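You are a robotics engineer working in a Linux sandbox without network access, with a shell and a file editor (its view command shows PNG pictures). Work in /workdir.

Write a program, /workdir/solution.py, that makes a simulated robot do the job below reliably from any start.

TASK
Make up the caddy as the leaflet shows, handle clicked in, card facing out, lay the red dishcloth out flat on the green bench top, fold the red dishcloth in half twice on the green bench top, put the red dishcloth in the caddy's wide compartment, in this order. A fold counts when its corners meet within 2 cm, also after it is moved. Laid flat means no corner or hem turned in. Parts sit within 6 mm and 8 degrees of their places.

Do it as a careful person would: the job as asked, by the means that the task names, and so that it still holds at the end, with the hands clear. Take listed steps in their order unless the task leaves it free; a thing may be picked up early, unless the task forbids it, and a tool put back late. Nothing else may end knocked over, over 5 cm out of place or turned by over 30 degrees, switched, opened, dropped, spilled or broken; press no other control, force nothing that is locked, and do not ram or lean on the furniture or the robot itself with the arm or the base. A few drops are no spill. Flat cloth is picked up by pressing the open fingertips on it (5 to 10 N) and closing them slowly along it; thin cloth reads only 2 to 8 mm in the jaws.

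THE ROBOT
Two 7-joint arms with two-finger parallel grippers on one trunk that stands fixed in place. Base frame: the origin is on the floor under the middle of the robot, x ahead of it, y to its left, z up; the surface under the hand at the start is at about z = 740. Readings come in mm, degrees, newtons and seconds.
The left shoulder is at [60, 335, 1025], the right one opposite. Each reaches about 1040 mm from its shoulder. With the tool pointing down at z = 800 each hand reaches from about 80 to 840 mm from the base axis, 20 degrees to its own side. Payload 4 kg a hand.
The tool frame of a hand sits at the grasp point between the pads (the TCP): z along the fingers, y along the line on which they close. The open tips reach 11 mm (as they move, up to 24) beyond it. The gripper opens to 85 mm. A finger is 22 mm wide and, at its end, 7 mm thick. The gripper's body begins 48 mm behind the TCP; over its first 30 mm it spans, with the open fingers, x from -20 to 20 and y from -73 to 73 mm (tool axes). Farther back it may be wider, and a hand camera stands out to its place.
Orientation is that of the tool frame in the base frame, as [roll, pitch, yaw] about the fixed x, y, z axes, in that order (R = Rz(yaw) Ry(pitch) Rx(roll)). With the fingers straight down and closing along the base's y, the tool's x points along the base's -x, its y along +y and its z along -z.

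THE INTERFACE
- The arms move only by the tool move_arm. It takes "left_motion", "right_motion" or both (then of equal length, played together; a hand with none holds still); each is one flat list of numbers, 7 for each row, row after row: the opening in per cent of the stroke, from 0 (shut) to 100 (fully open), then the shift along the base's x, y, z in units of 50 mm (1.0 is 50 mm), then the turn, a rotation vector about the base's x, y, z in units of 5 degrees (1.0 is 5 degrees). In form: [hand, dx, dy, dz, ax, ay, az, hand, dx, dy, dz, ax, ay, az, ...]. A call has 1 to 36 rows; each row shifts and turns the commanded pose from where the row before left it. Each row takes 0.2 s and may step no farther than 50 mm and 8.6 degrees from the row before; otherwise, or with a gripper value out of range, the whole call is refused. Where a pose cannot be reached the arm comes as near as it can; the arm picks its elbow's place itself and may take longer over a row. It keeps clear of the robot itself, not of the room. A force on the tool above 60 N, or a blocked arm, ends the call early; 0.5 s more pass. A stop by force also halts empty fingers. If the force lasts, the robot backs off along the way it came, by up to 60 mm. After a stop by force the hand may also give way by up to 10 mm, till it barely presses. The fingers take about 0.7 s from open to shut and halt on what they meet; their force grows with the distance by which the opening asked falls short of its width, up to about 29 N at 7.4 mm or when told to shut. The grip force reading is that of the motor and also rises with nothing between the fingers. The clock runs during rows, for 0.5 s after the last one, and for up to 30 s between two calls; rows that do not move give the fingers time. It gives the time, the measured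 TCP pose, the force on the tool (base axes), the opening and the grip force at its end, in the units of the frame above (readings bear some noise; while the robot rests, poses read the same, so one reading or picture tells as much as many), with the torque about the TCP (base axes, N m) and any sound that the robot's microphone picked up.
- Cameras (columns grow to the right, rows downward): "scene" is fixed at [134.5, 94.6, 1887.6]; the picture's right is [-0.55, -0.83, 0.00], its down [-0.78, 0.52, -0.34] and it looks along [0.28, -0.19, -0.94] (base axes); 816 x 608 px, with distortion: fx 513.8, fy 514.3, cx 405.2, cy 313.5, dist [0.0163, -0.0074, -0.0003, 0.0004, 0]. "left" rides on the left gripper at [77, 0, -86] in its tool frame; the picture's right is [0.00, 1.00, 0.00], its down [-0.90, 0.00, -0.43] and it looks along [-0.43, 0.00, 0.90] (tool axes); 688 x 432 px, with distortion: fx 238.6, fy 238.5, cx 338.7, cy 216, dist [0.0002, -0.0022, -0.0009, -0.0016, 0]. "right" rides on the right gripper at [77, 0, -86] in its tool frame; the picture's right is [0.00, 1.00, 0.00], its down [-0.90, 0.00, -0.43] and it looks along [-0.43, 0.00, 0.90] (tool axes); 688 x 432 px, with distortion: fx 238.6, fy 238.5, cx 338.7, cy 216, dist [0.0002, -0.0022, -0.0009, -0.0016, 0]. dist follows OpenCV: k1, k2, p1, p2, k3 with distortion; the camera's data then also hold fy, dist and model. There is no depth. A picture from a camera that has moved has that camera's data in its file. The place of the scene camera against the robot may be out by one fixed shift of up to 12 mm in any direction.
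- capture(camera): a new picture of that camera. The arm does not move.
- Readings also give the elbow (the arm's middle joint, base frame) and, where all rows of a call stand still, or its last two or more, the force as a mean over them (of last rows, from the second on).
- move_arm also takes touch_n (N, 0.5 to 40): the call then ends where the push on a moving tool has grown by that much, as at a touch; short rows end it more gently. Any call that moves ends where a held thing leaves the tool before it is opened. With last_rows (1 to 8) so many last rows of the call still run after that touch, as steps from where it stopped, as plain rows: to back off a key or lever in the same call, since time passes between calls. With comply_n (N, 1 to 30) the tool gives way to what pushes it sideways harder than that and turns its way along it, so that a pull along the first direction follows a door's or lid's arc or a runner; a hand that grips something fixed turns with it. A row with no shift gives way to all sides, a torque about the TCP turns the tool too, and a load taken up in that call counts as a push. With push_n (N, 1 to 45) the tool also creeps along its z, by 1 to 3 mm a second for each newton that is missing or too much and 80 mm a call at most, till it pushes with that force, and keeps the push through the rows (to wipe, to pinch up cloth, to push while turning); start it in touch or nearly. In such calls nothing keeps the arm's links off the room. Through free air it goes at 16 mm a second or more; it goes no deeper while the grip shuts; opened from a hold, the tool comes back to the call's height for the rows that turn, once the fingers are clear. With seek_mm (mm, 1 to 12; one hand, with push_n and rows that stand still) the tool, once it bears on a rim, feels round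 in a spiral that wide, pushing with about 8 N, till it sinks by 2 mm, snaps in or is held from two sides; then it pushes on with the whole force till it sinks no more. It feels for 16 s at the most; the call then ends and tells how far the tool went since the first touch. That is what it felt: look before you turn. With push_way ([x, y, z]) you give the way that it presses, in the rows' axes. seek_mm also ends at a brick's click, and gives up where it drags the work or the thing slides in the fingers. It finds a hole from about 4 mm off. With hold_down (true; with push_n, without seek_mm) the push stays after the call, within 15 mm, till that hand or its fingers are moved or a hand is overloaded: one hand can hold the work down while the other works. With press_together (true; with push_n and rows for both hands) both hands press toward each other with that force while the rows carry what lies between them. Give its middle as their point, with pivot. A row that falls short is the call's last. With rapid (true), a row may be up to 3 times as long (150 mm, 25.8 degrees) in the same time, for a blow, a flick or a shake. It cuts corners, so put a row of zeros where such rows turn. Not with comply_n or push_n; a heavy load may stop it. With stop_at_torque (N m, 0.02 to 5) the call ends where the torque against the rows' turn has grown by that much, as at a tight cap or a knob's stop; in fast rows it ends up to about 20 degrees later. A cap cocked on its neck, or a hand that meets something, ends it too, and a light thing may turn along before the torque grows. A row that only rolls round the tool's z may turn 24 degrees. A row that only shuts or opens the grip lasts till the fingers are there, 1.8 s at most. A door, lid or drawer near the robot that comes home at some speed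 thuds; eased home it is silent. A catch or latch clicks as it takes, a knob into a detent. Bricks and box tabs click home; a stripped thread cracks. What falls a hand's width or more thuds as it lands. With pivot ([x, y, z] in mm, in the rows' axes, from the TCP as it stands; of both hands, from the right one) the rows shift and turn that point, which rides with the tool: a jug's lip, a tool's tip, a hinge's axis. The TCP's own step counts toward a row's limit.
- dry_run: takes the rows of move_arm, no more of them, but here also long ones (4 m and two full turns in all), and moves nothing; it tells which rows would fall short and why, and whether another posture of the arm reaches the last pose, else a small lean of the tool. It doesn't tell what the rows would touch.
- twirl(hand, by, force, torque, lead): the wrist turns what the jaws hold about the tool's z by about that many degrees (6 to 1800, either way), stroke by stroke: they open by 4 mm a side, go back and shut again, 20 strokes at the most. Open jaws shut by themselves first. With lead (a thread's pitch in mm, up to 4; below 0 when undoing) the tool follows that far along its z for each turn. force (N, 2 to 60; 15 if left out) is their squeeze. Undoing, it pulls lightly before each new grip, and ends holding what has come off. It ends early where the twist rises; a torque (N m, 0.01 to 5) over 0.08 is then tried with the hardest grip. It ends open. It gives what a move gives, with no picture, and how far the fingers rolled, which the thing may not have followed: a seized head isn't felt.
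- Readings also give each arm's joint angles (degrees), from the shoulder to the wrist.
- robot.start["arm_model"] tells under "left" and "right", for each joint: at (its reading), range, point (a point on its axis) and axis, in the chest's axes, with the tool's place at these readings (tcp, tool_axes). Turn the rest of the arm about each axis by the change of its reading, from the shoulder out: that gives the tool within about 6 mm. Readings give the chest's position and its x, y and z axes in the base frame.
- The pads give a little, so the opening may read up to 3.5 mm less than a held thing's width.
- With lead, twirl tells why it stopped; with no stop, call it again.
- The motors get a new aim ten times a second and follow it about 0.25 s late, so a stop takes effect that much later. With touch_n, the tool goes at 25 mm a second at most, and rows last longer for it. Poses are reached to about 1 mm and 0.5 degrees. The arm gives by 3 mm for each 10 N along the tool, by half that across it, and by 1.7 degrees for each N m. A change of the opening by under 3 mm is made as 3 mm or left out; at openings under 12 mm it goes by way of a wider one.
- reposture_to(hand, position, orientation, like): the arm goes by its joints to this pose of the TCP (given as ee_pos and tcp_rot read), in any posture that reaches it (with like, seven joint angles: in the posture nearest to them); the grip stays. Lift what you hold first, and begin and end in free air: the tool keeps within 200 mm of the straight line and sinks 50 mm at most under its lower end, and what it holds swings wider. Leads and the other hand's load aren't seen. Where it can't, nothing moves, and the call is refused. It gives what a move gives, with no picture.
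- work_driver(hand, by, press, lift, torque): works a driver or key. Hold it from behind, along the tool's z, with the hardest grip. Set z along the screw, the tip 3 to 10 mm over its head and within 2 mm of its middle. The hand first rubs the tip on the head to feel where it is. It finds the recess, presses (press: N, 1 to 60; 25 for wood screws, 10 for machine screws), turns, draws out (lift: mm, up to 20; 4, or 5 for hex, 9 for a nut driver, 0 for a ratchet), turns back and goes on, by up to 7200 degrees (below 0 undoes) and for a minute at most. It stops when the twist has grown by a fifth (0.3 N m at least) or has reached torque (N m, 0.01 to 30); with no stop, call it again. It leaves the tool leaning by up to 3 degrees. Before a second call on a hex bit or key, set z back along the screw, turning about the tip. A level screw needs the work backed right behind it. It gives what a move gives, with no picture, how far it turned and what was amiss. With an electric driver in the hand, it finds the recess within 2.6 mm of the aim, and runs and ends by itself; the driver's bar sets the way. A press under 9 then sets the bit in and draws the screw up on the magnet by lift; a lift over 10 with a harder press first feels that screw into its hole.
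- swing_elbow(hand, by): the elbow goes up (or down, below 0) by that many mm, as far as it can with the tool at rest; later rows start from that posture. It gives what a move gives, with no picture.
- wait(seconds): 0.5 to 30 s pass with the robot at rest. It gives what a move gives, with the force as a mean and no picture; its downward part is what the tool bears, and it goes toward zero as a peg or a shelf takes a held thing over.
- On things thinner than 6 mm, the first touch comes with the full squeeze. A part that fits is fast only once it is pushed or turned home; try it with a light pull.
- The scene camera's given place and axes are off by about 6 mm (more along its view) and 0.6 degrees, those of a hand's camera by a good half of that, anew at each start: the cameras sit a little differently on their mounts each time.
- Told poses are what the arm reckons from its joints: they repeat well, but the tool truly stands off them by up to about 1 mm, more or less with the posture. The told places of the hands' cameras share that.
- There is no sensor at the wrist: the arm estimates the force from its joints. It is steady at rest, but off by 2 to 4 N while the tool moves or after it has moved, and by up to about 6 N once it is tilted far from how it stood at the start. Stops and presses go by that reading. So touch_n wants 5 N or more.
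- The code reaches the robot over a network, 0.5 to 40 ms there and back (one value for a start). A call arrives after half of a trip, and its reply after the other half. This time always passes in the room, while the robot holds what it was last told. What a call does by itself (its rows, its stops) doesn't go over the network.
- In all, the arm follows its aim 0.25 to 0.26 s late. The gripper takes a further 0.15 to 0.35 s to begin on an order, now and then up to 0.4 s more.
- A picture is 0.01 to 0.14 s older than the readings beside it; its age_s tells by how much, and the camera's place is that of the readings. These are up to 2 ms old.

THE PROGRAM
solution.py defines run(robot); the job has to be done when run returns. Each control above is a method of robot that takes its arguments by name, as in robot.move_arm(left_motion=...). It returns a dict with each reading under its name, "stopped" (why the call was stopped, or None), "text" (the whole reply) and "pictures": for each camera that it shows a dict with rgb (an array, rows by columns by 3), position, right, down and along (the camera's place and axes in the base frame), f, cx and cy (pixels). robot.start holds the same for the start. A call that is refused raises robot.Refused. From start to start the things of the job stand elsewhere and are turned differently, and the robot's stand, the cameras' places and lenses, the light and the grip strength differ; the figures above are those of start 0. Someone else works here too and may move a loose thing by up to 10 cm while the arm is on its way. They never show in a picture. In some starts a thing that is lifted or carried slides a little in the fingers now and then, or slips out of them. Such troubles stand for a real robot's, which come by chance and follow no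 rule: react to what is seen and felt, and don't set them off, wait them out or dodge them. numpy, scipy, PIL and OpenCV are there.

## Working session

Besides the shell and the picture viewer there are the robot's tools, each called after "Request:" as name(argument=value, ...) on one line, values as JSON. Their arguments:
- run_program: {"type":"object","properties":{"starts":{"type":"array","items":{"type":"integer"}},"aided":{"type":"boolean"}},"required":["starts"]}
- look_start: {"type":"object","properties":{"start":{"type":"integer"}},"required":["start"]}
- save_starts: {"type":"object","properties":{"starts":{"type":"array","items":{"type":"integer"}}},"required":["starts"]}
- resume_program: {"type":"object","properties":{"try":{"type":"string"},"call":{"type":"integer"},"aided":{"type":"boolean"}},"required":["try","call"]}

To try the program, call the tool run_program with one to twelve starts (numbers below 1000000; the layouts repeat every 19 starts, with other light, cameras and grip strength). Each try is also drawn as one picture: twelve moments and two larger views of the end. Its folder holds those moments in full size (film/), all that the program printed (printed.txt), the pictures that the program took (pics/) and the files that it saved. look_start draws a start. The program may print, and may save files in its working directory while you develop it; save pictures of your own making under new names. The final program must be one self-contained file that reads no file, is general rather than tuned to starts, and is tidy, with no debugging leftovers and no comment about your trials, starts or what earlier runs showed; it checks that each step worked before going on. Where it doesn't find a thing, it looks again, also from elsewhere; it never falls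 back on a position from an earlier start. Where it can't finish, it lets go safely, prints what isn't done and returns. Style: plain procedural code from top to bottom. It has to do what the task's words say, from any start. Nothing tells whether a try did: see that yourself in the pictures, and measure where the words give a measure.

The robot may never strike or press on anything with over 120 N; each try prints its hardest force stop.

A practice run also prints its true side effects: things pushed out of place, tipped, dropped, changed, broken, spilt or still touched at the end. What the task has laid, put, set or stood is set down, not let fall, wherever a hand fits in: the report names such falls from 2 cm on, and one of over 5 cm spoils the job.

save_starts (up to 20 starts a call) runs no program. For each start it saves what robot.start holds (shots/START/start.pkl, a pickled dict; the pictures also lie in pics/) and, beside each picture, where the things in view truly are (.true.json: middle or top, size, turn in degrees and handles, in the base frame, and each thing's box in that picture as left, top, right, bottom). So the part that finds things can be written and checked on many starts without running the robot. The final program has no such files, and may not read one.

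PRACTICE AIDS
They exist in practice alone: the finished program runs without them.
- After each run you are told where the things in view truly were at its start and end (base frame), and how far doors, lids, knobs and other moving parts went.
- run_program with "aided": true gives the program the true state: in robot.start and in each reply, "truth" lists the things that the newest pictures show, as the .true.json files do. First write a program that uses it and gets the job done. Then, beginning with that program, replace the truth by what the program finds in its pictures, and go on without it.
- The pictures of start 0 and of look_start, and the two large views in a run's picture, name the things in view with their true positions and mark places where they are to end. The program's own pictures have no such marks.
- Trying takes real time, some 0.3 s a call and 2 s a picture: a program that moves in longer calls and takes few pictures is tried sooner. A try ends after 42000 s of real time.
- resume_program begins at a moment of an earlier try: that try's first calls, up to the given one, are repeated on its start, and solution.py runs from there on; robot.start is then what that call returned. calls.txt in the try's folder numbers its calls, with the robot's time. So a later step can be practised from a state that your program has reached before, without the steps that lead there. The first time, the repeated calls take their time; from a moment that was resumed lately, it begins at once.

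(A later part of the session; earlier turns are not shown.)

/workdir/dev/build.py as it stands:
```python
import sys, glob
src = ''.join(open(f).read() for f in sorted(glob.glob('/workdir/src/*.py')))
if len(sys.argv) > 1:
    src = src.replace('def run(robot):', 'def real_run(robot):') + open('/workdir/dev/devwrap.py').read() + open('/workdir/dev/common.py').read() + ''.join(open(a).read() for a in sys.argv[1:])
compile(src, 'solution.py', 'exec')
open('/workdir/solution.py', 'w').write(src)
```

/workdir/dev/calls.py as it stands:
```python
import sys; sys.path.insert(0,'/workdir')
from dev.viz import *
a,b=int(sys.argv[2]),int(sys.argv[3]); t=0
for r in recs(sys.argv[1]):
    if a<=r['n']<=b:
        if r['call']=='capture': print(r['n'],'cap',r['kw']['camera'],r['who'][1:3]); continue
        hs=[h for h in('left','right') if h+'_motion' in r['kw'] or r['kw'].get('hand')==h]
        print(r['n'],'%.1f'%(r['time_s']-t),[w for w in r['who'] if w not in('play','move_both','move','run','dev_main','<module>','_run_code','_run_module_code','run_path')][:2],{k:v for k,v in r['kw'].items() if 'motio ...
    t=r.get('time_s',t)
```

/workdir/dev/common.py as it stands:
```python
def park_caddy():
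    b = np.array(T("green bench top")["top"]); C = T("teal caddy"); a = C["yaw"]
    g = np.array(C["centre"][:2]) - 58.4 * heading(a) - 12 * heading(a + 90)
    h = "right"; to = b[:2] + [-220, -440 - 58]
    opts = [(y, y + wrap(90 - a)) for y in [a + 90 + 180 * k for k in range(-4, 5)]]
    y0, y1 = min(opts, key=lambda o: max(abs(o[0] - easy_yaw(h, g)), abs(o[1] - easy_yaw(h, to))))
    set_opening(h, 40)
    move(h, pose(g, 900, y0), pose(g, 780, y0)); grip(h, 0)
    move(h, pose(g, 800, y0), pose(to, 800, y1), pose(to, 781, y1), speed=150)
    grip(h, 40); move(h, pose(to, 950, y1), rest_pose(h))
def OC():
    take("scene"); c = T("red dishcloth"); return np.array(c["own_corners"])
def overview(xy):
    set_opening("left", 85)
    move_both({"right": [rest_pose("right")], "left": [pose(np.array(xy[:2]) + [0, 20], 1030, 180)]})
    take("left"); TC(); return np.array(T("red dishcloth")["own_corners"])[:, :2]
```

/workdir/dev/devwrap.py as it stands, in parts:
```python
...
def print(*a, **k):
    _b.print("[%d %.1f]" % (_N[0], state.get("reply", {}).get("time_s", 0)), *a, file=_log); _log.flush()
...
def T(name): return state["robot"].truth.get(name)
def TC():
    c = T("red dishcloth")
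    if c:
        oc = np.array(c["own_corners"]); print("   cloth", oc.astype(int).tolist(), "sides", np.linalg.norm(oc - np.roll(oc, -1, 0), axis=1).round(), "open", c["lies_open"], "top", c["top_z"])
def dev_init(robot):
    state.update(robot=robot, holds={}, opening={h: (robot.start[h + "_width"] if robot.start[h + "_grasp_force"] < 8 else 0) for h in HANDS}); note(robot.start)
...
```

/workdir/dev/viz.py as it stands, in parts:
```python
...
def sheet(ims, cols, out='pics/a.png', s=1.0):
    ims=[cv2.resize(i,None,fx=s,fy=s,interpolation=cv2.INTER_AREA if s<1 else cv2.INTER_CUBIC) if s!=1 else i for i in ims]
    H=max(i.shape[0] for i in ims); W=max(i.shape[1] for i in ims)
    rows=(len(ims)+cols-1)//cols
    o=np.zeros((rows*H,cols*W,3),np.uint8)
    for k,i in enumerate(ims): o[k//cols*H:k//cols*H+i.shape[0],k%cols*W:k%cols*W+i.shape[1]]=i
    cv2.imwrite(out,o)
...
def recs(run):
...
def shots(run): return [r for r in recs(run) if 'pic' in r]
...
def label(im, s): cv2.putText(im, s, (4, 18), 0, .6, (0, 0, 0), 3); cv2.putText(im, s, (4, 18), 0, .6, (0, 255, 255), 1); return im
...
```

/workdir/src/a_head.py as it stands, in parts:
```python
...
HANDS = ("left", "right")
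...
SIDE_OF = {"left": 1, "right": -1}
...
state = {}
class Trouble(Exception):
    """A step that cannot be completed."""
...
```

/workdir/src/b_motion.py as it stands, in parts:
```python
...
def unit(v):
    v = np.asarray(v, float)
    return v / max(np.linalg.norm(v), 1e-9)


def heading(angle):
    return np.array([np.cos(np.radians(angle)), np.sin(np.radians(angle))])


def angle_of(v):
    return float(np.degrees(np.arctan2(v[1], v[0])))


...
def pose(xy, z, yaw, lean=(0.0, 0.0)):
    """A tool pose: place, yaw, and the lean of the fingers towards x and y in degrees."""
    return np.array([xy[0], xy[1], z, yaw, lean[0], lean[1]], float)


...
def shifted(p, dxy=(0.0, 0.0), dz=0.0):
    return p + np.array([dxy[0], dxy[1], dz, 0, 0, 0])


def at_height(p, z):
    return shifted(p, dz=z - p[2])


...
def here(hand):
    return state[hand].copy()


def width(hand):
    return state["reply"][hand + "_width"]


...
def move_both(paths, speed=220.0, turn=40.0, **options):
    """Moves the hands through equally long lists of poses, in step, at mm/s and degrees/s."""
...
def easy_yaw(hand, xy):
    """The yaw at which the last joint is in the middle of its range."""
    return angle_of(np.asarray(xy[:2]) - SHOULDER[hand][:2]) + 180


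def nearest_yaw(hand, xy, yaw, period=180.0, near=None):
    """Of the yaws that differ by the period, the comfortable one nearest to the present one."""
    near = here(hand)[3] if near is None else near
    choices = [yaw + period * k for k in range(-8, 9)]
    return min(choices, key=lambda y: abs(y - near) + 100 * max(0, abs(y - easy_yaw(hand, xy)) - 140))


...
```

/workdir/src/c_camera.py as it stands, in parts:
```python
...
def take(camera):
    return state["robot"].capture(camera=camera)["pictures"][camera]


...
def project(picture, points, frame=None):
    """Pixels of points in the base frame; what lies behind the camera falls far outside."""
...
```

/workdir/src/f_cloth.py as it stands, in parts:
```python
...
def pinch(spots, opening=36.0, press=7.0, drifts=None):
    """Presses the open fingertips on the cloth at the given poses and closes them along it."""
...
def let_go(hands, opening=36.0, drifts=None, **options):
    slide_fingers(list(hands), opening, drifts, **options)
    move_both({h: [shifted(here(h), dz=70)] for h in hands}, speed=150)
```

Request:
resume_program(try="runs/009_start1", call=61, aided=true)

```text
start 1: the program ran to its end; ended at 161 s after 8 calls; force stops 0; side effects: dishcloth is still touched; picture: runs/011_start1/film.png
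truly, at the start (base frame, mm): teal caddy middle [415.0, -329.0, 760.0], turned -100.0 degrees; white caddy insert middle [430.0, 270.0, 771.0], turned 0.0 degrees; dish gel bottle middle [329.0, 342.0, 810.0], turned -90.0 degrees; scouring powder tub middle [330.0, 270.0, 796.0], turned -90.0 degrees; pot brush middle [330.0, 198.0, 790.0], turned -90.0 degrees; combo price card middle [262.0, 320.0, 773.0], turned -90.0 degrees; green scouring pad middle [262.0, 208.0, 771.0], turned -90.0 degrees; teal caddy handle middle [495.0, 271.0, 811.0], turned 0.0 degrees; red dishcloth middle [467.0, 36.0, 757.0], its own corners [[432.0, 108.0, 742.0], [371.0, -2.0, 750.0], [437.0, -30.0, 765.0], [591.0, 84.0, 741.0]], 32% lying open; green bench top top [620.0, -35.0, 740.0], turned 90.0 degrees; caddy's wide compartment top [395.0, -377.0, 744.0], turned -100.0 degrees; caddy leaflet middle [739.0, -46.0, 873.0], turned -105.0 degrees; caddy parts tray middle [380.0, 270.0, 755.0], turned -90.0 degrees
truly, at the end (base frame, mm): teal caddy middle [390.0, -476.0, 760.0], turned 90.0 degrees; white caddy insert middle [430.0, 270.0, 771.0], turned 0.0 degrees; dish gel bottle middle [329.0, 342.0, 810.0], turned -90.0 degrees; scouring powder tub middle [330.0, 270.0, 796.0], turned -90.0 degrees; pot brush middle [330.0, 198.0, 790.0], turned -90.0 degrees; combo price card middle [262.0, 320.0, 773.0], turned -90.0 degrees; green scouring pad middle [262.0, 208.0, 771.0], turned -90.0 degrees; teal caddy handle middle [495.0, 271.0, 811.0], turned 0.0 degrees; red dishcloth middle [445.0, -76.0, 744.0], its own corners [[287.0, -205.0, 741.0], [352.0, 73.0, 773.0], [532.0, 56.0, 753.0], [542.0, -225.0, 754.0]], 83% lying open; green bench top top [620.0, -35.0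, 740.0], turned 90.0 degrees; caddy's wide compartment top [402.0, -426.0, 744.0], turned 90.0 degrees; caddy parts tray middle [380.0, 270.0, 755.0], turned -90.0 degrees; caddy leaflet middle [739.0, -46.0, 873.0], turned -105.0 degrees
```

```bash
cd /workdir; for r in 010_start6 011_start1; do sed 's/array//g' runs/$r/log.txt | cut -c1-230;  python dev/calls.py runs/$r 3 8; python -c "
from dev.viz import *
R=recs('runs/$r'); import time; print(time.ctime(R[0]['wall']),time.ctime(R[-1]['wall']))"; done
```

```text
[6 158.4] pinch [('left', ([328.6, 163.4, 765.5]), 2.0, ([0.5, 1.8, 8. ])), ('right', ([304.2, -58.4, 766. ]), 1.6, ([-0.1,  0.4,  6.8]))]
[7 158.4] STOP stopped in row 3 (left hand): the held thing left the tool; the commanded pose is now the measured one
[8 160.2] lifted [('left', 0.0), ('right', 1.6)]
3 153.2 ['pinch'] {} l n11 [330.2, 176.8, 786.3] w27.6 F[-0.1, -0.2, -0.7] j r n11 [303.1, -74.3, 786.2] w28.0 F[0.8, -1.5, 0.6] j 
4 1.3 ['pinch'] {'touch_n': 10} l n4 [329.3, 176.9, 767.4] w27.6 F[-1.0, -0.1, -0.6] j r n4 [301.5, -73.0, 768.2] w28.0 F[0.0, -0.6, 1.2] j 
5 1.1 ['pinch', '_run_module_as_main'] {'push_n': 7.0} l n3 [329.3, 176.4, 765.0] w28.0 F[-1.1, -0.5, 9.1] j r n3 [302.5, -73.5, 765.4] w28.0 F[-0.1, -1.7, 5.1] j 
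6 2.8 ['slide_fingers', 'pinch'] {'push_n': 7.0} l n9 [328.6, 163.4, 765.5] w2.0 F[0.5, 1.8, 8.0] j r n9 [304.2, -58.4, 766.0] w1.6 F[-0.1, 0.4, 6.8] j 
7 0.9 ['pinch'] {} l n3 [327.4, 162.6, 784.8] w0.0 F[-0.4, 0.6, -1.1] j r n3 [304.1, -59.6, 784.9] w1.6 F[-0.5, -0.2, 1.3] j stopped in row 3 (left hand): the held thing left 
8 0.9 ['pinch'] {} l n1 [328.7, 163.9, 790.7] w0.0 F[-1.4, 0.1, -1.9] j r n1 [304.2, -58.1, 791.1] w1.6 F[-0.9, -0.1, 0.4] j 
Tue Dec 29 14:44:15 2026 Tue Dec 29 14:45:06 2026
[6 158.8] pinch [('left', ([361.4,  56.1, 765.7]), 1.9, ([-0.1, -0.4,  7.2])), ('right', ([ 317.2, -202.6,  765.5]), 0.0, ([-1.5, -1.7,  7.4]))]
[7 158.8] STOP stopped in row 3 (right hand): the held thing left the tool; the commanded pose is now the measured one
[8 160.7] lifted [('left', 1.9), ('right', 0.0)]
3 149.0 ['pinch'] {} l n16 [360.8, 57.0, 786.0] w27.5 F[0.7, -1.2, 0.7] j r n16 [317.6, -202.3, 785.5] w27.5 F[-1.1, -1.2, 1.2] j 
4 1.3 ['pinch'] {'touch_n': 10} l n4 [359.8, 57.3, 768.1] w27.5 F[-1.2, -0.5, 0.6] j r n4 [316.6, -203.2, 768.4] w27.5 F[0.8, -0.4, 1.8] j 
5 1.2 ['pinch', '_run_module_as_main'] {'push_n': 7.0} l n3 [360.8, 56.7, 765.6] w28.0 F[-1.8, 0.7, 8.1] j r n3 [317.0, -203.1, 765.5] w28.0 F[-1.2, 1.0, 3.4] j 
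6 7.3 ['slide_fingers', 'pinch'] {'push_n': 7.0} l n9 [361.4, 56.1, 765.7] w1.9 F[-0.1, -0.4, 7.2] j r n9 [317.2, -202.6, 765.5] w0.0 F[-1.5, -1.7, 7.4] j 
7 1.0 ['pinch'] {} l n3 [360.4, 57.4, 781.4] w1.9 F[0.4, -0.8, -0.6] j r n3 [316.5, -202.9, 782.7] w0.0 F[-0.5, -1.7, 1.0] j stopped in row 3 (right hand): the held thing left
8 0.9 ['pinch'] {} l n1 [361.2, 55.8, 791.3] w1.9 F[0.4, 0.0, -1.2] j r n1 [317.7, -202.4, 790.8] w0.0 F[-1.0, -0.9, -0.4] j 
Tue Dec 29 15:02:07 2026 Tue Dec 29 15:04:01 2026
```

```bash
cd /workdir
cat > dev/e8.py <<'E'
def dev_main(robot):
    dev_init(robot)
    y = {"left": 270, "right": 90}
    for opening, press, x in [(28, 7, 340), (36, 7, 400), (44, 7, 460), (52, 7, 370), (36, 10, 430), (28, 10, 470), (36, 4.5, 350), (44, 10, 400), (62, 7, 440)]:
        print("---- opening", opening, "press", press)
        spots = {"left": pose([x, 130], 0, 270), "right": pose([x, -70], 0, 90)}
        pinch(spots, opening, press, {h: (1.5, 0) for h in HANDS}); state["holds"].clear()
        move_both({h: [at_height(spots[h], 860)] for h in HANDS}); print("   high", width("left"), width("right")); take("left"); take("right")
        move_both({h: [at_height(spots[h], 768)] for h in HANDS})
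        let_go(HANDS, opening, {h: (1.5, 0) for h in HANDS}, push_n=3)
    overview([420, 20])
E
python dev/build.py dev/e8.py; python dev/mock.py 6 1 2>&1 | tail -2
```

```text
[102 133.7]    cloth [[385, 143, 741], [371, 28, 756], [403, -5, 752], [533, 85, 741]] sides [117.  46. 158. 159.] open 0.27 top 806.0
sim time 133.6999999999999
```

Request:
resume_program(try="runs/009_start6", call=61, aided=true)

```text
start 6: the program ran to its end; ended at 370 s after 101 calls; force stops 0; side effects: none; picture: runs/012_start6/film.png
truly, at the start (base frame, mm): teal caddy middle [437.0, -378.0, 760.0], turned -128.0 degrees; white caddy insert middle [452.0, 388.0, 771.0], turned -4.0 degrees; dish gel bottle middle [357.0, 467.0, 810.0], turned -94.0 degrees; scouring powder tub middle [352.0, 395.0, 796.0], turned -94.0 degrees; pot brush middle [347.0, 323.0, 790.0], turned -94.0 degrees; combo price card middle [289.0, 450.0, 773.0], turned -94.0 degrees; green scouring pad middle [280.0, 338.0, 771.0], turned -94.0 degrees; teal caddy handle middle [517.0, 383.0, 811.0], turned -4.0 degrees; red dishcloth middle [434.0, 63.0, 759.0], its own corners [[385.0, 143.0, 741.0], [371.0, 28.0, 756.0], [403.0, -5.0, 752.0], [533.0, 85.0, 741.0]], 27% lying open; green bench top top [620.0, 65.0, 740.0], turned 90.0 degrees; caddy's wide compartment top [397.0, -410.0, 744.0], turned -128.0 degrees; caddy leaflet middle [694.0, 124.0, 873.0], turned -89.0 degrees; caddy parts tray middle [402.0, 391.0, 755.0], turned -94.0 degrees
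truly, at the end (base frame, mm): teal caddy middle [388.0, -375.0, 760.0], turned 90.0 degrees; white caddy insert middle [452.0, 388.0, 771.0], turned -4.0 degrees; dish gel bottle middle [357.0, 467.0, 810.0], turned -94.0 degrees; scouring powder tub middle [352.0, 395.0, 796.0], turned -94.0 degrees; pot brush middle [347.0, 323.0, 790.0], turned -94.0 degrees; combo price card middle [289.0, 450.0, 773.0], turned -94.0 degrees; green scouring pad middle [280.0, 338.0, 771.0], turned -94.0 degrees; teal caddy handle middle [517.0, 383.0, 811.0], turned -4.0 degrees; red dishcloth middle [425.0, 32.0, 751.0], its own corners [[493.0, -108.0, 741.0], [431.0, -99.0, 741.0], [346.0, 164.0, 746.0], [420.0, 137.0, 741.0]], 31% lying open; green bench top top [620.0, 65.0, 740.0], turned 90.0 degrees; caddy's wide compartment top [399.0, -325.0, 744.0], turned 90.0 degrees; caddy leaflet middle [694.0, 124.0, 873.0], turned -89.0 degrees
```

```bash
cd /workdir; r=$(ls -d runs/* | tail -1); sed 's/array//g' $r/log.txt | cut -c1-200;  python dev/calls.py $r 1 11; python -c "
from dev.viz import *
S=shots('$r'); sheet([label(bgr(pic(r))[150:340,220:460].copy(),str(r['n'])) for r in S[:-1]]+[cv2.resize(bgr(pic(S[-1]))[:300,150:530],(240,190))],6,s=1.3)"
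```

```text
[0 149.5] ---- opening 28 press 7
[4 163.9] pinch [('left', ([342.1, 129.4, 765.3]), 2.0, ([-1. , -0.5,  7.2])), ('right', ([340.9, -69. , 766.5]), 6.8, ([1.2, 1.3, 6.6]))]
[5 165.5] lifted [('left', 1.6), ('right', 1.6)]
[6 166.6]    high 1.6 1.6
[11 172.3] ---- opening 36 press 7
[15 185.3] pinch [('left', ([401.3, 128.9, 765.3]), 2.8, ([-2.2, -0.2,  7. ])), ('right', ([401.7, -69.2, 765.6]), 2.8, ([-0.5,  0.6,  6.7]))]
[16 186.4] lifted [('left', 2.8), ('right', 2.4)]
[17 188.1]    high 2.8 2.4
[22 193.4] ---- opening 44 press 7
[26 204.8] pinch [('left', ([460.4, 129.4, 766.6]), 0.0, ([-1.3,  1.2,  6.7])), ('right', ([461.7, -69.2, 768. ]), 0.8, ([-1.4, -0.1,  7.2]))]
[27 205.9] lifted [('left', 0.0), ('right', 0.4)]
[28 207.6]    high 0.0 0.4
[33 215.5] ---- opening 52 press 7
[37 235.8] pinch [('left', ([372.6, 128.9, 764.9]), 3.2, ([-0.4, -0.3,  6.9])), ('right', ([371.5, -69.5, 765.9]), 3.6, ([ 1.3, -2. ,  8.7]))]
[38 237.4] lifted [('left', 2.8), ('right', 2.4)]
[39 238.4]    high 2.8 2.4
[44 246.2] ---- opening 36 press 10
[48 255.4] pinch [('left', ([431.8, 129.9, 767.6]), 3.6, ([-2.4,  1.4, 10.2])), ('right', ([432.3, -69.4, 766.5]), 8.4, ([-2.8, -1. ,  9.7]))]
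[49 256.5] lifted [('left', 3.6), ('right', 7.2)]
[50 257.6]    high 3.6 7.2
[55 267.9] ---- opening 28 press 10
[59 275.9] pinch [('left', ([471.2, 129.7, 765.1]), 0.0, ([-2. ,  0.7,  9.9])), ('right', ([471.1, -69.1, 768.5]), 0.0, ([-0.3,  0.7,  9.6]))]
[60 277.0] lifted [('left', 0.0), ('right', 0.0)]
[61 278.6]    high 0.0 0.0
[66 284.4] ---- opening 36 press 4.5
[70 302.7] pinch [('left', ([351.8, 129.9, 765.2]), 1.6, ([-0.9, -0.3,  4.7])), ('right', ([352.7, -70. , 764. ]), 0.0, ([ 0.6, -0.2,  3.9]))]
[71 303.8] lifted [('left', 1.6), ('right', 0.0)]
[72 304.9]    high 1.6 0.0
[77 316.7] ---- opening 44 press 10
[81 329.9] pinch [('left', ([402.5, 130.2, 767.2]), 6.4, ([1. , 0.5, 9.9])), ('right', ([401.4, -68.4, 766.8]), 4.0, ([-1.3, -0.8,  9.6]))]
[82 331.5] lifted [('left', 4.0), ('right', 2.0)]
[83 332.5]    high 4.0 2.0
[88 343.3] ---- opening 62 press 7
[92 357.5] pinch [('left', ([442.3, 129.1, 766.1]), 4.0, ([-1.2, -0.2,  8. ])), ('right', ([441.8, -68.8, 768.4]), 4.0, ([-0.1,  1.7,  7.4]))]
[93 359.3] lifted [('left', 4.0), ('right', 4.0)]
[94 361.0]    high 4.0 4.0
[101 370.4]    cloth [[493, -108, 741], [431, -99, 741], [346, 164, 746], [420, 137, 741]] sides [ 63. 276.  79. 256.] open 0.31 top 775.0
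1 153.8 ['pinch'] {} l n15 [340.1, 130.5, 786.0] w27.6 F[-0.7, -0.3, 0.8] j r n15 [340.4, -69.0, 786.4] w28.0 F[2.3, 0.1, 2.2] j 
2 1.3 ['pinch'] {'touch_n': 10} l n4 [340.4, 130.0, 766.9] w27.6 F[-0.1, -0.7, 0.9] j r n4 [340.2, -69.8, 767.6] w28.0 F[1.1, -0.4, 1.4] j 
3 1.1 ['pinch', '_run_module_as_main'] {'push_n': 7} l n3 [340.8, 129.7, 764.9] w28.0 F[0.2, 1.0, 7.5] j r n3 [340.2, -69.9, 765.1] w28.0 F[0.9, -0.5, 4.5] j 
4 7.7 ['slide_fingers', 'pinch'] {'push_n': 7} l n9 [342.1, 129.4, 765.3] w2.0 F[-1.0, -0.5, 7.2] j r n9 [340.9, -69.0, 766.5] w6.8 F[1.2, 1.3, 6.6] j 
5 1.6 ['pinch'] {} l n3 [341.8, 129.7, 787.6] w1.6 F[0.1, -0.9, -1.7] j r n3 [340.7, -69.7, 788.9] w1.6 F[-2.1, 0.5, 0.1] j 
6 1.1 ['_run_module_as_main'] {} l n2 [339.8, 129.9, 861.0] w1.6 F[-0.7, -0.2, -1.0] j r n2 [340.3, -70.4, 859.9] w1.6 F[0.6, -0.3, -0.9] j 
7 cap left ['dev_main', 'run']
8 cap right ['dev_main', 'run']
9 1.1 ['_run_module_as_main'] {} l n3 [340.3, 130.4, 766.8] w1.6 F[-0.4, -0.4, 2.5] j r n3 [340.2, -69.9, 768.1] w1.6 F[-1.0, 0.2, 1.9] j 
10 3.3 ['slide_fingers', 'let_go'] {'push_n': 3} l n9 [341.7, 130.2, 765.2] w28.0 F[-0.5, -0.5, 2.9] j r n9 [341.2, -70.1, 765.9] w28.0 F[-1.6, -0.9, 3.4] j 
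11 1.3 ['let_go'] {} l n3 [341.8, 130.4, 834.5] w28.0 F[-0.1, 0.9, 0.2] j r n3 [341.1, -70.1, 836.1] w28.0 F[-0.8, 0.0, 1.0] j 
```

View /workdir/pics/a.png

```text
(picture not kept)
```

```bash
cd /workdir
cat >> dev/common.py <<'E'
def pinch_edge(l, r, into, inset=30, opening=42, press=7):
    """diagonal pinch of two corners; returns drift directions"""
    e = unit(l - r); n = np.array([-e[1], e[0]]); n *= np.sign(n @ into)
    inward = {"left": unit(n - e), "right": unit(n + e)}; tips = {"left": l, "right": r}
    spots = {h: pose(tips[h] + inset * inward[h], 0, nearest_yaw(h, tips[h], angle_of(inward[h]), near=easy_yaw(h, tips[h]))) for h in HANDS}
    ok = pinch(spots, opening, press, {"left": -e * opening * .35, "right": e * opening * .35})
    return ok, angle_of(e)
def ends(oc, far):
    c = oc[np.argsort(oc[:, 0])[2:] if far else np.argsort(oc[:, 0])[:2]]
    r, l = c[np.argsort(c[:, 1])]; return l, r
def take_edge(oc, far):
    for inset in (30, 36):
        ok, a = pinch_edge(*ends(oc, far), np.array([-1. if far else 1., 0]), inset)
        if ok: return a
        state["holds"].clear(); move_both({h: [shifted(here(h), dz=-23)] for h in HANDS})
        let_go(HANDS, 42, {"left": (0, 15), "right": (0, -15)}, push_n=3); oc = overview(oc.mean(0))
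    raise Trouble("no edge")
E
cat > dev/e9.py <<'E'
def dev_main(robot):
    dev_init(robot)
    take("scene"); take("left")
    oc = np.array(T("red dishcloth")["own_corners"])[:, :2]
    front = 225; y0 = 20; out = {"left": (0, 15), "right": (0, -15)}
    a = take_edge(oc, False)
    span = np.linalg.norm((here("left") - here("right"))[:2]); print("span", span)
    yaws = {h: here(h)[3] + 90 - a for h in HANDS}
    P = lambda x, z: {h: pose([x, y0 + SIDE_OF[h] * span / 2], z, yaws[h]) for h in HANDS}
    go = lambda *legs, **k: move_both({h: [l[h] for l in legs] for h in HANDS}, **k)
    go(P(front + 230, 980), P(front + 350, 1060)); take("scene"); TC()
    go(P(front + 75, 790), P(front + 50, 768), speed=170); TC()
    let_go(HANDS, 42, out, push_n=3)
    oc = overview([front + 180, y0])
    a = take_edge(oc, True)
    span = np.linalg.norm((here("left") - here("right"))[:2]); print("span", span)
    yaws = {h: here(h)[3] + 90 - a for h in HANDS}
    go(P(front + 260, 900), P(front + 300, 1060)); take("scene"); TC()
    go(P(front + 100, 890), speed=150); take("left"); take("right"); TC()
    oc = np.array(T("red dishcloth")["own_corners"]); low = oc[np.argsort(oc[:, 2])[:2]]; x = low[:, 0].mean(); y0 = low[:, 1].mean()
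    go(P(x - 100, 850), P(x - 45, 800), P(x - 21, 771), speed=120); take("left"); take("right"); TC()
    let_go(HANDS, 42, out, push_n=3)
    oc = overview([front + 200, y0])
E
python dev/build.py dev/e9.py; python dev/mock.py 6 1 2>&1 | tail -3
```

```text
[31 48.1]    cloth [[385, 143, 741], [371, 28, 756], [403, -5, 752], [533, 85, 741]] sides [117.  46. 158. 159.] open 0.27 top 806.0
sim time 48.10000000000001
```

Request:
resume_program(try="runs/009_start6", call=61, aided=true)

```text
start 6: the program ran to its end; ended at 199 s after 31 calls; force stops 0; side effects: none; picture: runs/013_start6/film.png
truly, at the start (base frame, mm): teal caddy middle [437.0, -378.0, 760.0], turned -128.0 degrees; white caddy insert middle [452.0, 388.0, 771.0], turned -4.0 degrees; dish gel bottle middle [357.0, 467.0, 810.0], turned -94.0 degrees; scouring powder tub middle [352.0, 395.0, 796.0], turned -94.0 degrees; pot brush middle [347.0, 323.0, 790.0], turned -94.0 degrees; combo price card middle [289.0, 450.0, 773.0], turned -94.0 degrees; green scouring pad middle [280.0, 338.0, 771.0], turned -94.0 degrees; teal caddy handle middle [517.0, 383.0, 811.0], turned -4.0 degrees; red dishcloth middle [434.0, 63.0, 759.0], its own corners [[385.0, 143.0, 741.0], [371.0, 28.0, 756.0], [403.0, -5.0, 752.0], [533.0, 85.0, 741.0]], 27% lying open; green bench top top [620.0, 65.0, 740.0], turned 90.0 degrees; caddy's wide compartment top [397.0, -410.0, 744.0], turned -128.0 degrees; caddy leaflet middle [694.0, 124.0, 873.0], turned -89.0 degrees; caddy parts tray middle [402.0, 391.0, 755.0], turned -94.0 degrees
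truly, at the end (base frame, mm): teal caddy middle [388.0, -375.0, 760.0], turned 90.0 degrees; white caddy insert middle [452.0, 388.0, 771.0], turned -4.0 degrees; dish gel bottle middle [357.0, 467.0, 810.0], turned -94.0 degrees; scouring powder tub middle [352.0, 395.0, 796.0], turned -94.0 degrees; pot brush middle [347.0, 323.0, 790.0], turned -94.0 degrees; combo price card middle [289.0, 450.0, 773.0], turned -94.0 degrees; green scouring pad middle [280.0, 338.0, 771.0], turned -94.0 degrees; teal caddy handle middle [517.0, 383.0, 811.0], turned -4.0 degrees; red dishcloth middle [394.0, 38.0, 745.0], its own corners [[456.0, -103.0, 744.0], [453.0, -114.0, 741.0], [473.0, 182.0, 741.0], [459.0, 179.0, 750.0]], 47% lying open; green bench top top [620.0, 65.0, 740.0], turned 90.0 degrees; caddy's wide compartment top [399.0, -325.0, 744.0], turned 90.0 degrees; caddy leaflet middle [694.0, 124.0, 873.0], turned -89.0 degrees; caddy parts tray middle [402.0, 391.0, 755.0], turned -94.0 degrees
```

```bash
cd /workdir; r=$(ls -d runs/* | tail -1); sed 's/array//g' $r/log.txt | cut -c1-200; cat > dev/raw.py <<'E'
"""raw.py run cols scale [from] [to]: sheet of pictures cropped round the cloth"""
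import sys; sys.path.insert(0,'/workdir')
from dev.viz import *
ims=[]; a=int(sys.argv[4]) if len(sys.argv)>4 else 0; b=int(sys.argv[5]) if len(sys.argv)>5 else 9999
for r in shots(sys.argv[1]):
    if not a<=r['n']<=b: continue
    p=pic(r); c=tr(r,'red dishcloth'); im=bgr(p)
    if r['kw']['camera']=='scene':
        if not c: continue
        u=project(p,c['centre']).astype(int); im=cv2.copyMakeBorder(im,120,120,120,120,0); im=cv2.resize(im[u[1]:u[1]+240,u[0]:u[0]+240],(320,320))
    else: im=im[:320,130:550].copy()
    ims.append(label(im,'%d %s'%(r['n'],r['kw']['camera'])))
sheet(ims,int(sys.argv[2]),s=float(sys.argv[3]))
E
python dev/raw.py $r 4 1.1 2
```

```text
[6 158.4] pinch [('left', ([337.9, 161.6, 765.5]), 3.6, ([0.7, 3.5, 8.4])), ('right', ([313.8, -60. , 766. ]), 2.4, ([ 0.4, -1.3,  6.9]))]
[7 160.3] lifted [('left', 3.6), ('right', 2.4)]
[7 160.3] span 222.7903947660222
[9 162.8]    cloth [[638, -118, 805], [565, -112, 1053], [569, 138, 1057], [626, 157, 803]] sides [259. 250. 261. 275.] open 0.2 top 1057.0
[10 166.7]    cloth [[520, -142, 747], [267, -113, 761], [268, 137, 764], [532, 149, 741]] sides [255. 250. 265. 291.] open 0.84 top 766.0
[14 173.6]    cloth [[520, -141, 747], [244, -124, 748], [256, 160, 758], [538, 146, 741]] sides [277. 284. 283. 288.] open 0.94 top 758.0
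[18 181.7] pinch [('left', ([515.2, 112.4, 765.5]), 2.0, ([-0.5,  2.7,  6.7])), ('right', ([ 503.3, -103.2,  765.7]), 3.2, ([ 1. , -1.8,  6.9]))]
[19 182.8] lifted [('left', 2.0), ('right', 3.2)]
[19 182.8] span 214.2533546995239
[21 185.5]    cloth [[536, -114, 1037], [515, -105, 794], [563, 147, 797], [547, 137, 1053]] sides [244. 257. 257. 252.] open 0.13 top 1053.0
[24 188.6]    cloth [[337, -114, 869], [460, -113, 741], [461, 174, 741], [348, 137, 883]] sides [178. 287. 185. 252.] open 0.5 top 883.0
[27 191.7]    cloth [[451, -105, 749], [453, -117, 741], [472, 176, 741], [462, 147, 765]] sides [ 15. 294.  39. 253.] open 0.46 top 773.0
[31 198.8]    cloth [[456, -103, 744], [453, -114, 741], [473, 182, 741], [459, 179, 750]] sides [ 12. 297.  17. 282.] open 0.47 top 770.0
```

View /workdir/pics/a.png

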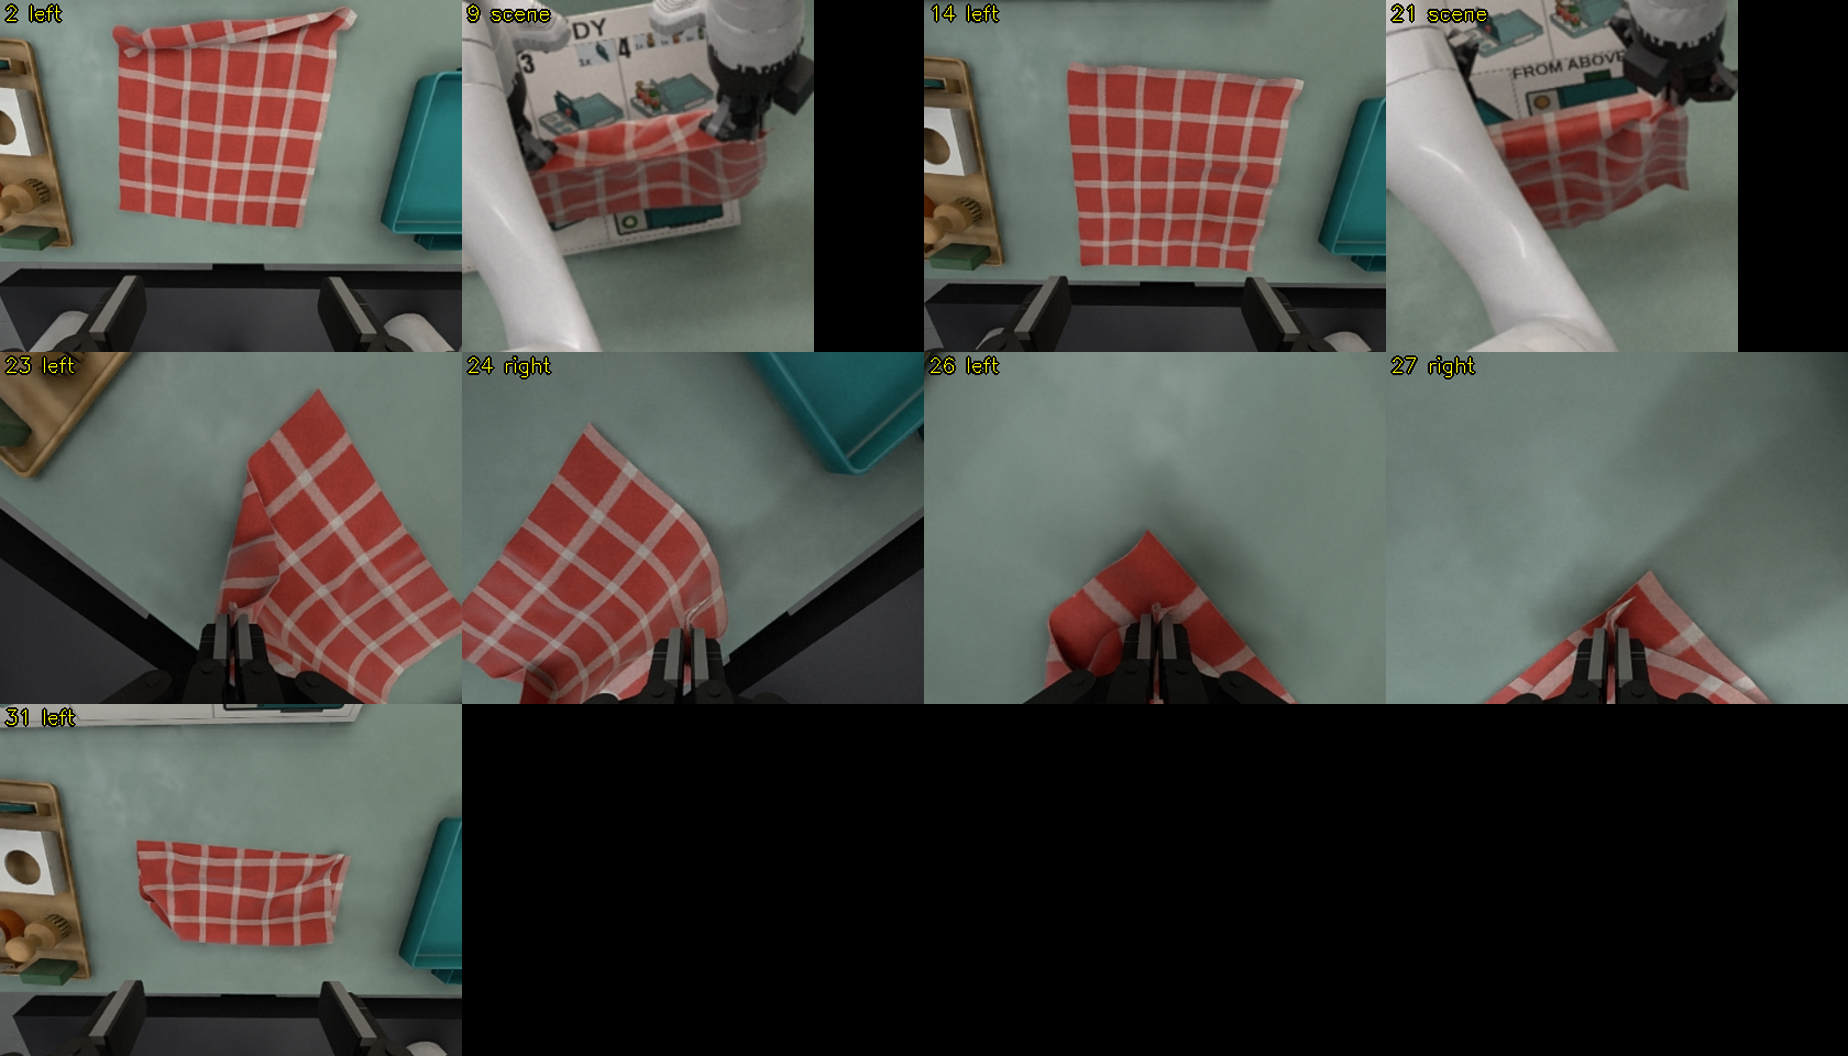

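```bash
cd /workdir
cat >> dev/common.py <<'E'
def pair(mid, z, a, span, yaws, lean=0):
    """poses of both hands; a = direction from right hand to left hand"""
    e = heading(a)
    return {h: pose(np.array(mid) + SIDE_OF[h] * e * span / 2, z, yaws[h] + a, -SIDE_OF[h] * e * lean) for h in HANDS}
def go(*legs, **k): return move_both({h: [l[h] for l in legs] for h in HANDS}, **k)
def corners3(): return np.array(T("red dishcloth")["own_corners"])
E
cat > dev/e10.py <<'E'
def dev_main(robot):
    dev_init(robot)
    take("left"); oc = corners3()[:, :2]
    front = 225; y0 = 20; yaws = {"left": 180, "right": 0}
    def take_x(l, r, lean):
        e = unit(l - r); a = angle_of(e); n = heading(a + 90); span = np.linalg.norm(l - r) - 28
        ok = pinch(pair((l + r) / 2 + 33 * n, 0, a, span, yaws, lean), 42, 7, {h: 21 * n for h in HANDS})
        if not ok: raise Trouble("pinch")
        return span, a
    def drape(mid, a, span, lean, find):
        n = heading(a + 90); P = lambda s, z: pair(mid + s * n, z, a, span, yaws, lean)
        go(P(-95, 1035)); take("scene"); TC()
        go(P(95, 865), speed=150); take("left"); take("right"); TC()
        mid, a = find(); n = heading(a + 90); print("target", mid, a)
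        go(P(115, 845), P(65, 800), P(54, 782), P(56, 770), speed=120); take("left"); take("right"); TC()
        let_go(HANDS, 42, {h: -21 * n for h in HANDS}, push_n=4)
    l, r = ends(oc, True)
    span, a = take_x(l, r, 0)
    mid = np.array([front + 180., y0])
    go(pair(mid + [60, 0], 950, 90, 272, yaws), pair(mid, 1035, 60, 272, yaws), pair(mid + [0, -60], 1035, 20, 272, yaws))
    def find1():
        c = corners3(); low = c[np.argsort(c[:, 2])[:2], :2]; r, l = low[np.argsort(low[:, 0])]
        return (l + r) / 2, angle_of(l - r)
    drape(mid, 20, 272, 0, find1)
    oc = overview(mid)
    far = oc[np.argsort(oc[:, 0])[2:]].mean(0); near = oc[np.argsort(oc[:, 0])[:2]].mean(0); u = unit(far - near); e = heading(angle_of(u) + 90)
    span, a = take_x(far + 142 * e, far, 6)
    go(pair(mid + [40, 0], 950, 90, span, yaws, 6))
    def find2():
        c = corners3(); low = c[np.argsort(c[:, 2])[:2], :2].mean(0)
        return low + [0, 71], 90
    drape(mid, 90, span, 6, find2)
    oc = overview(mid)
E
python dev/build.py dev/e10.py; python dev/mock.py 6 1 2>&1 | tail -8
```

```text
  WARN right [384.  47. 793.] stretch 507 j7 195
  WARN right [ 277.  -87. 1035.] stretch 460 j7 209
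  WARN right [ 310. -116. 1035.] stretch 461 j7 201
  WARN right [245.  63. 865.] stretch 463 j7 225
  WARN right [353. 216. 770.] stretch 626 j7 263
  WARN right [345. 196. 770.] stretch 605 j7 263
  WARN right [345. 196. 840.] stretch 616 j7 263
sim time 61.7
```

Request:
resume_program(try="runs/013_start6", call=75, aided=true)

```text
start 6: the program ran to its end; ended at 193 s after 10 calls; force stops 0; side effects: dishcloth is still touched; picture: runs/014_start6/film.png
truly, at the start (base frame, mm): teal caddy middle [437.0, -378.0, 760.0], turned -128.0 degrees; white caddy insert middle [452.0, 388.0, 771.0], turned -4.0 degrees; dish gel bottle middle [357.0, 467.0, 810.0], turned -94.0 degrees; scouring powder tub middle [352.0, 395.0, 796.0], turned -94.0 degrees; pot brush middle [347.0, 323.0, 790.0], turned -94.0 degrees; combo price card middle [289.0, 450.0, 773.0], turned -94.0 degrees; green scouring pad middle [280.0, 338.0, 771.0], turned -94.0 degrees; teal caddy handle middle [517.0, 383.0, 811.0], turned -4.0 degrees; red dishcloth middle [434.0, 63.0, 759.0], its own corners [[385.0, 143.0, 741.0], [371.0, 28.0, 756.0], [403.0, -5.0, 752.0], [533.0, 85.0, 741.0]], 27% lying open; green bench top top [620.0, 65.0, 740.0], turned 90.0 degrees; caddy's wide compartment top [397.0, -410.0, 744.0], turned -128.0 degrees; caddy leaflet middle [694.0, 124.0, 873.0], turned -89.0 degrees; caddy parts tray middle [402.0, 391.0, 755.0], turned -94.0 degrees
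truly, at the end (base frame, mm): teal caddy middle [388.0, -375.0, 760.0], turned 90.0 degrees; white caddy insert middle [452.0, 388.0, 771.0], turned -4.0 degrees; dish gel bottle middle [357.0, 467.0, 810.0], turned -94.0 degrees; scouring powder tub middle [352.0, 395.0, 796.0], turned -94.0 degrees; pot brush middle [347.0, 323.0, 790.0], turned -94.0 degrees; combo price card middle [289.0, 450.0, 773.0], turned -94.0 degrees; green scouring pad middle [280.0, 338.0, 771.0], turned -94.0 degrees; teal caddy handle middle [517.0, 383.0, 811.0], turned -4.0 degrees; red dishcloth middle [403.0, 24.0, 812.0], its own corners [[261.0, -13.0, 890.0], [288.0, -102.0, 741.0], [566.0, -15.0, 741.0], [542.0, 93.0, 886.0]], 39% lying open; caddy's wide compartment top [399.0, -325.0, 744.0], turned 90.0 degrees; caddy leaflet middle [694.0, 124.0, 873.0], turned -89.0 degrees; caddy parts tray middle [402.0, 391.0, 755.0], turned -94.0 degrees
EXC for l in legs] for h in HANDS}, **k)
                               ~~~~~~~~~^^^^^^^^^^^^^^^^^^^^^^^^^^^^^^^^^^^^^^^^^^^^^^^
  File "solution.py", line 134, in move_both
    raise Trouble(f"the {hand} arm did not get where it was sent")
<run_path>.Trouble: the left arm did not get where it was sent
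```

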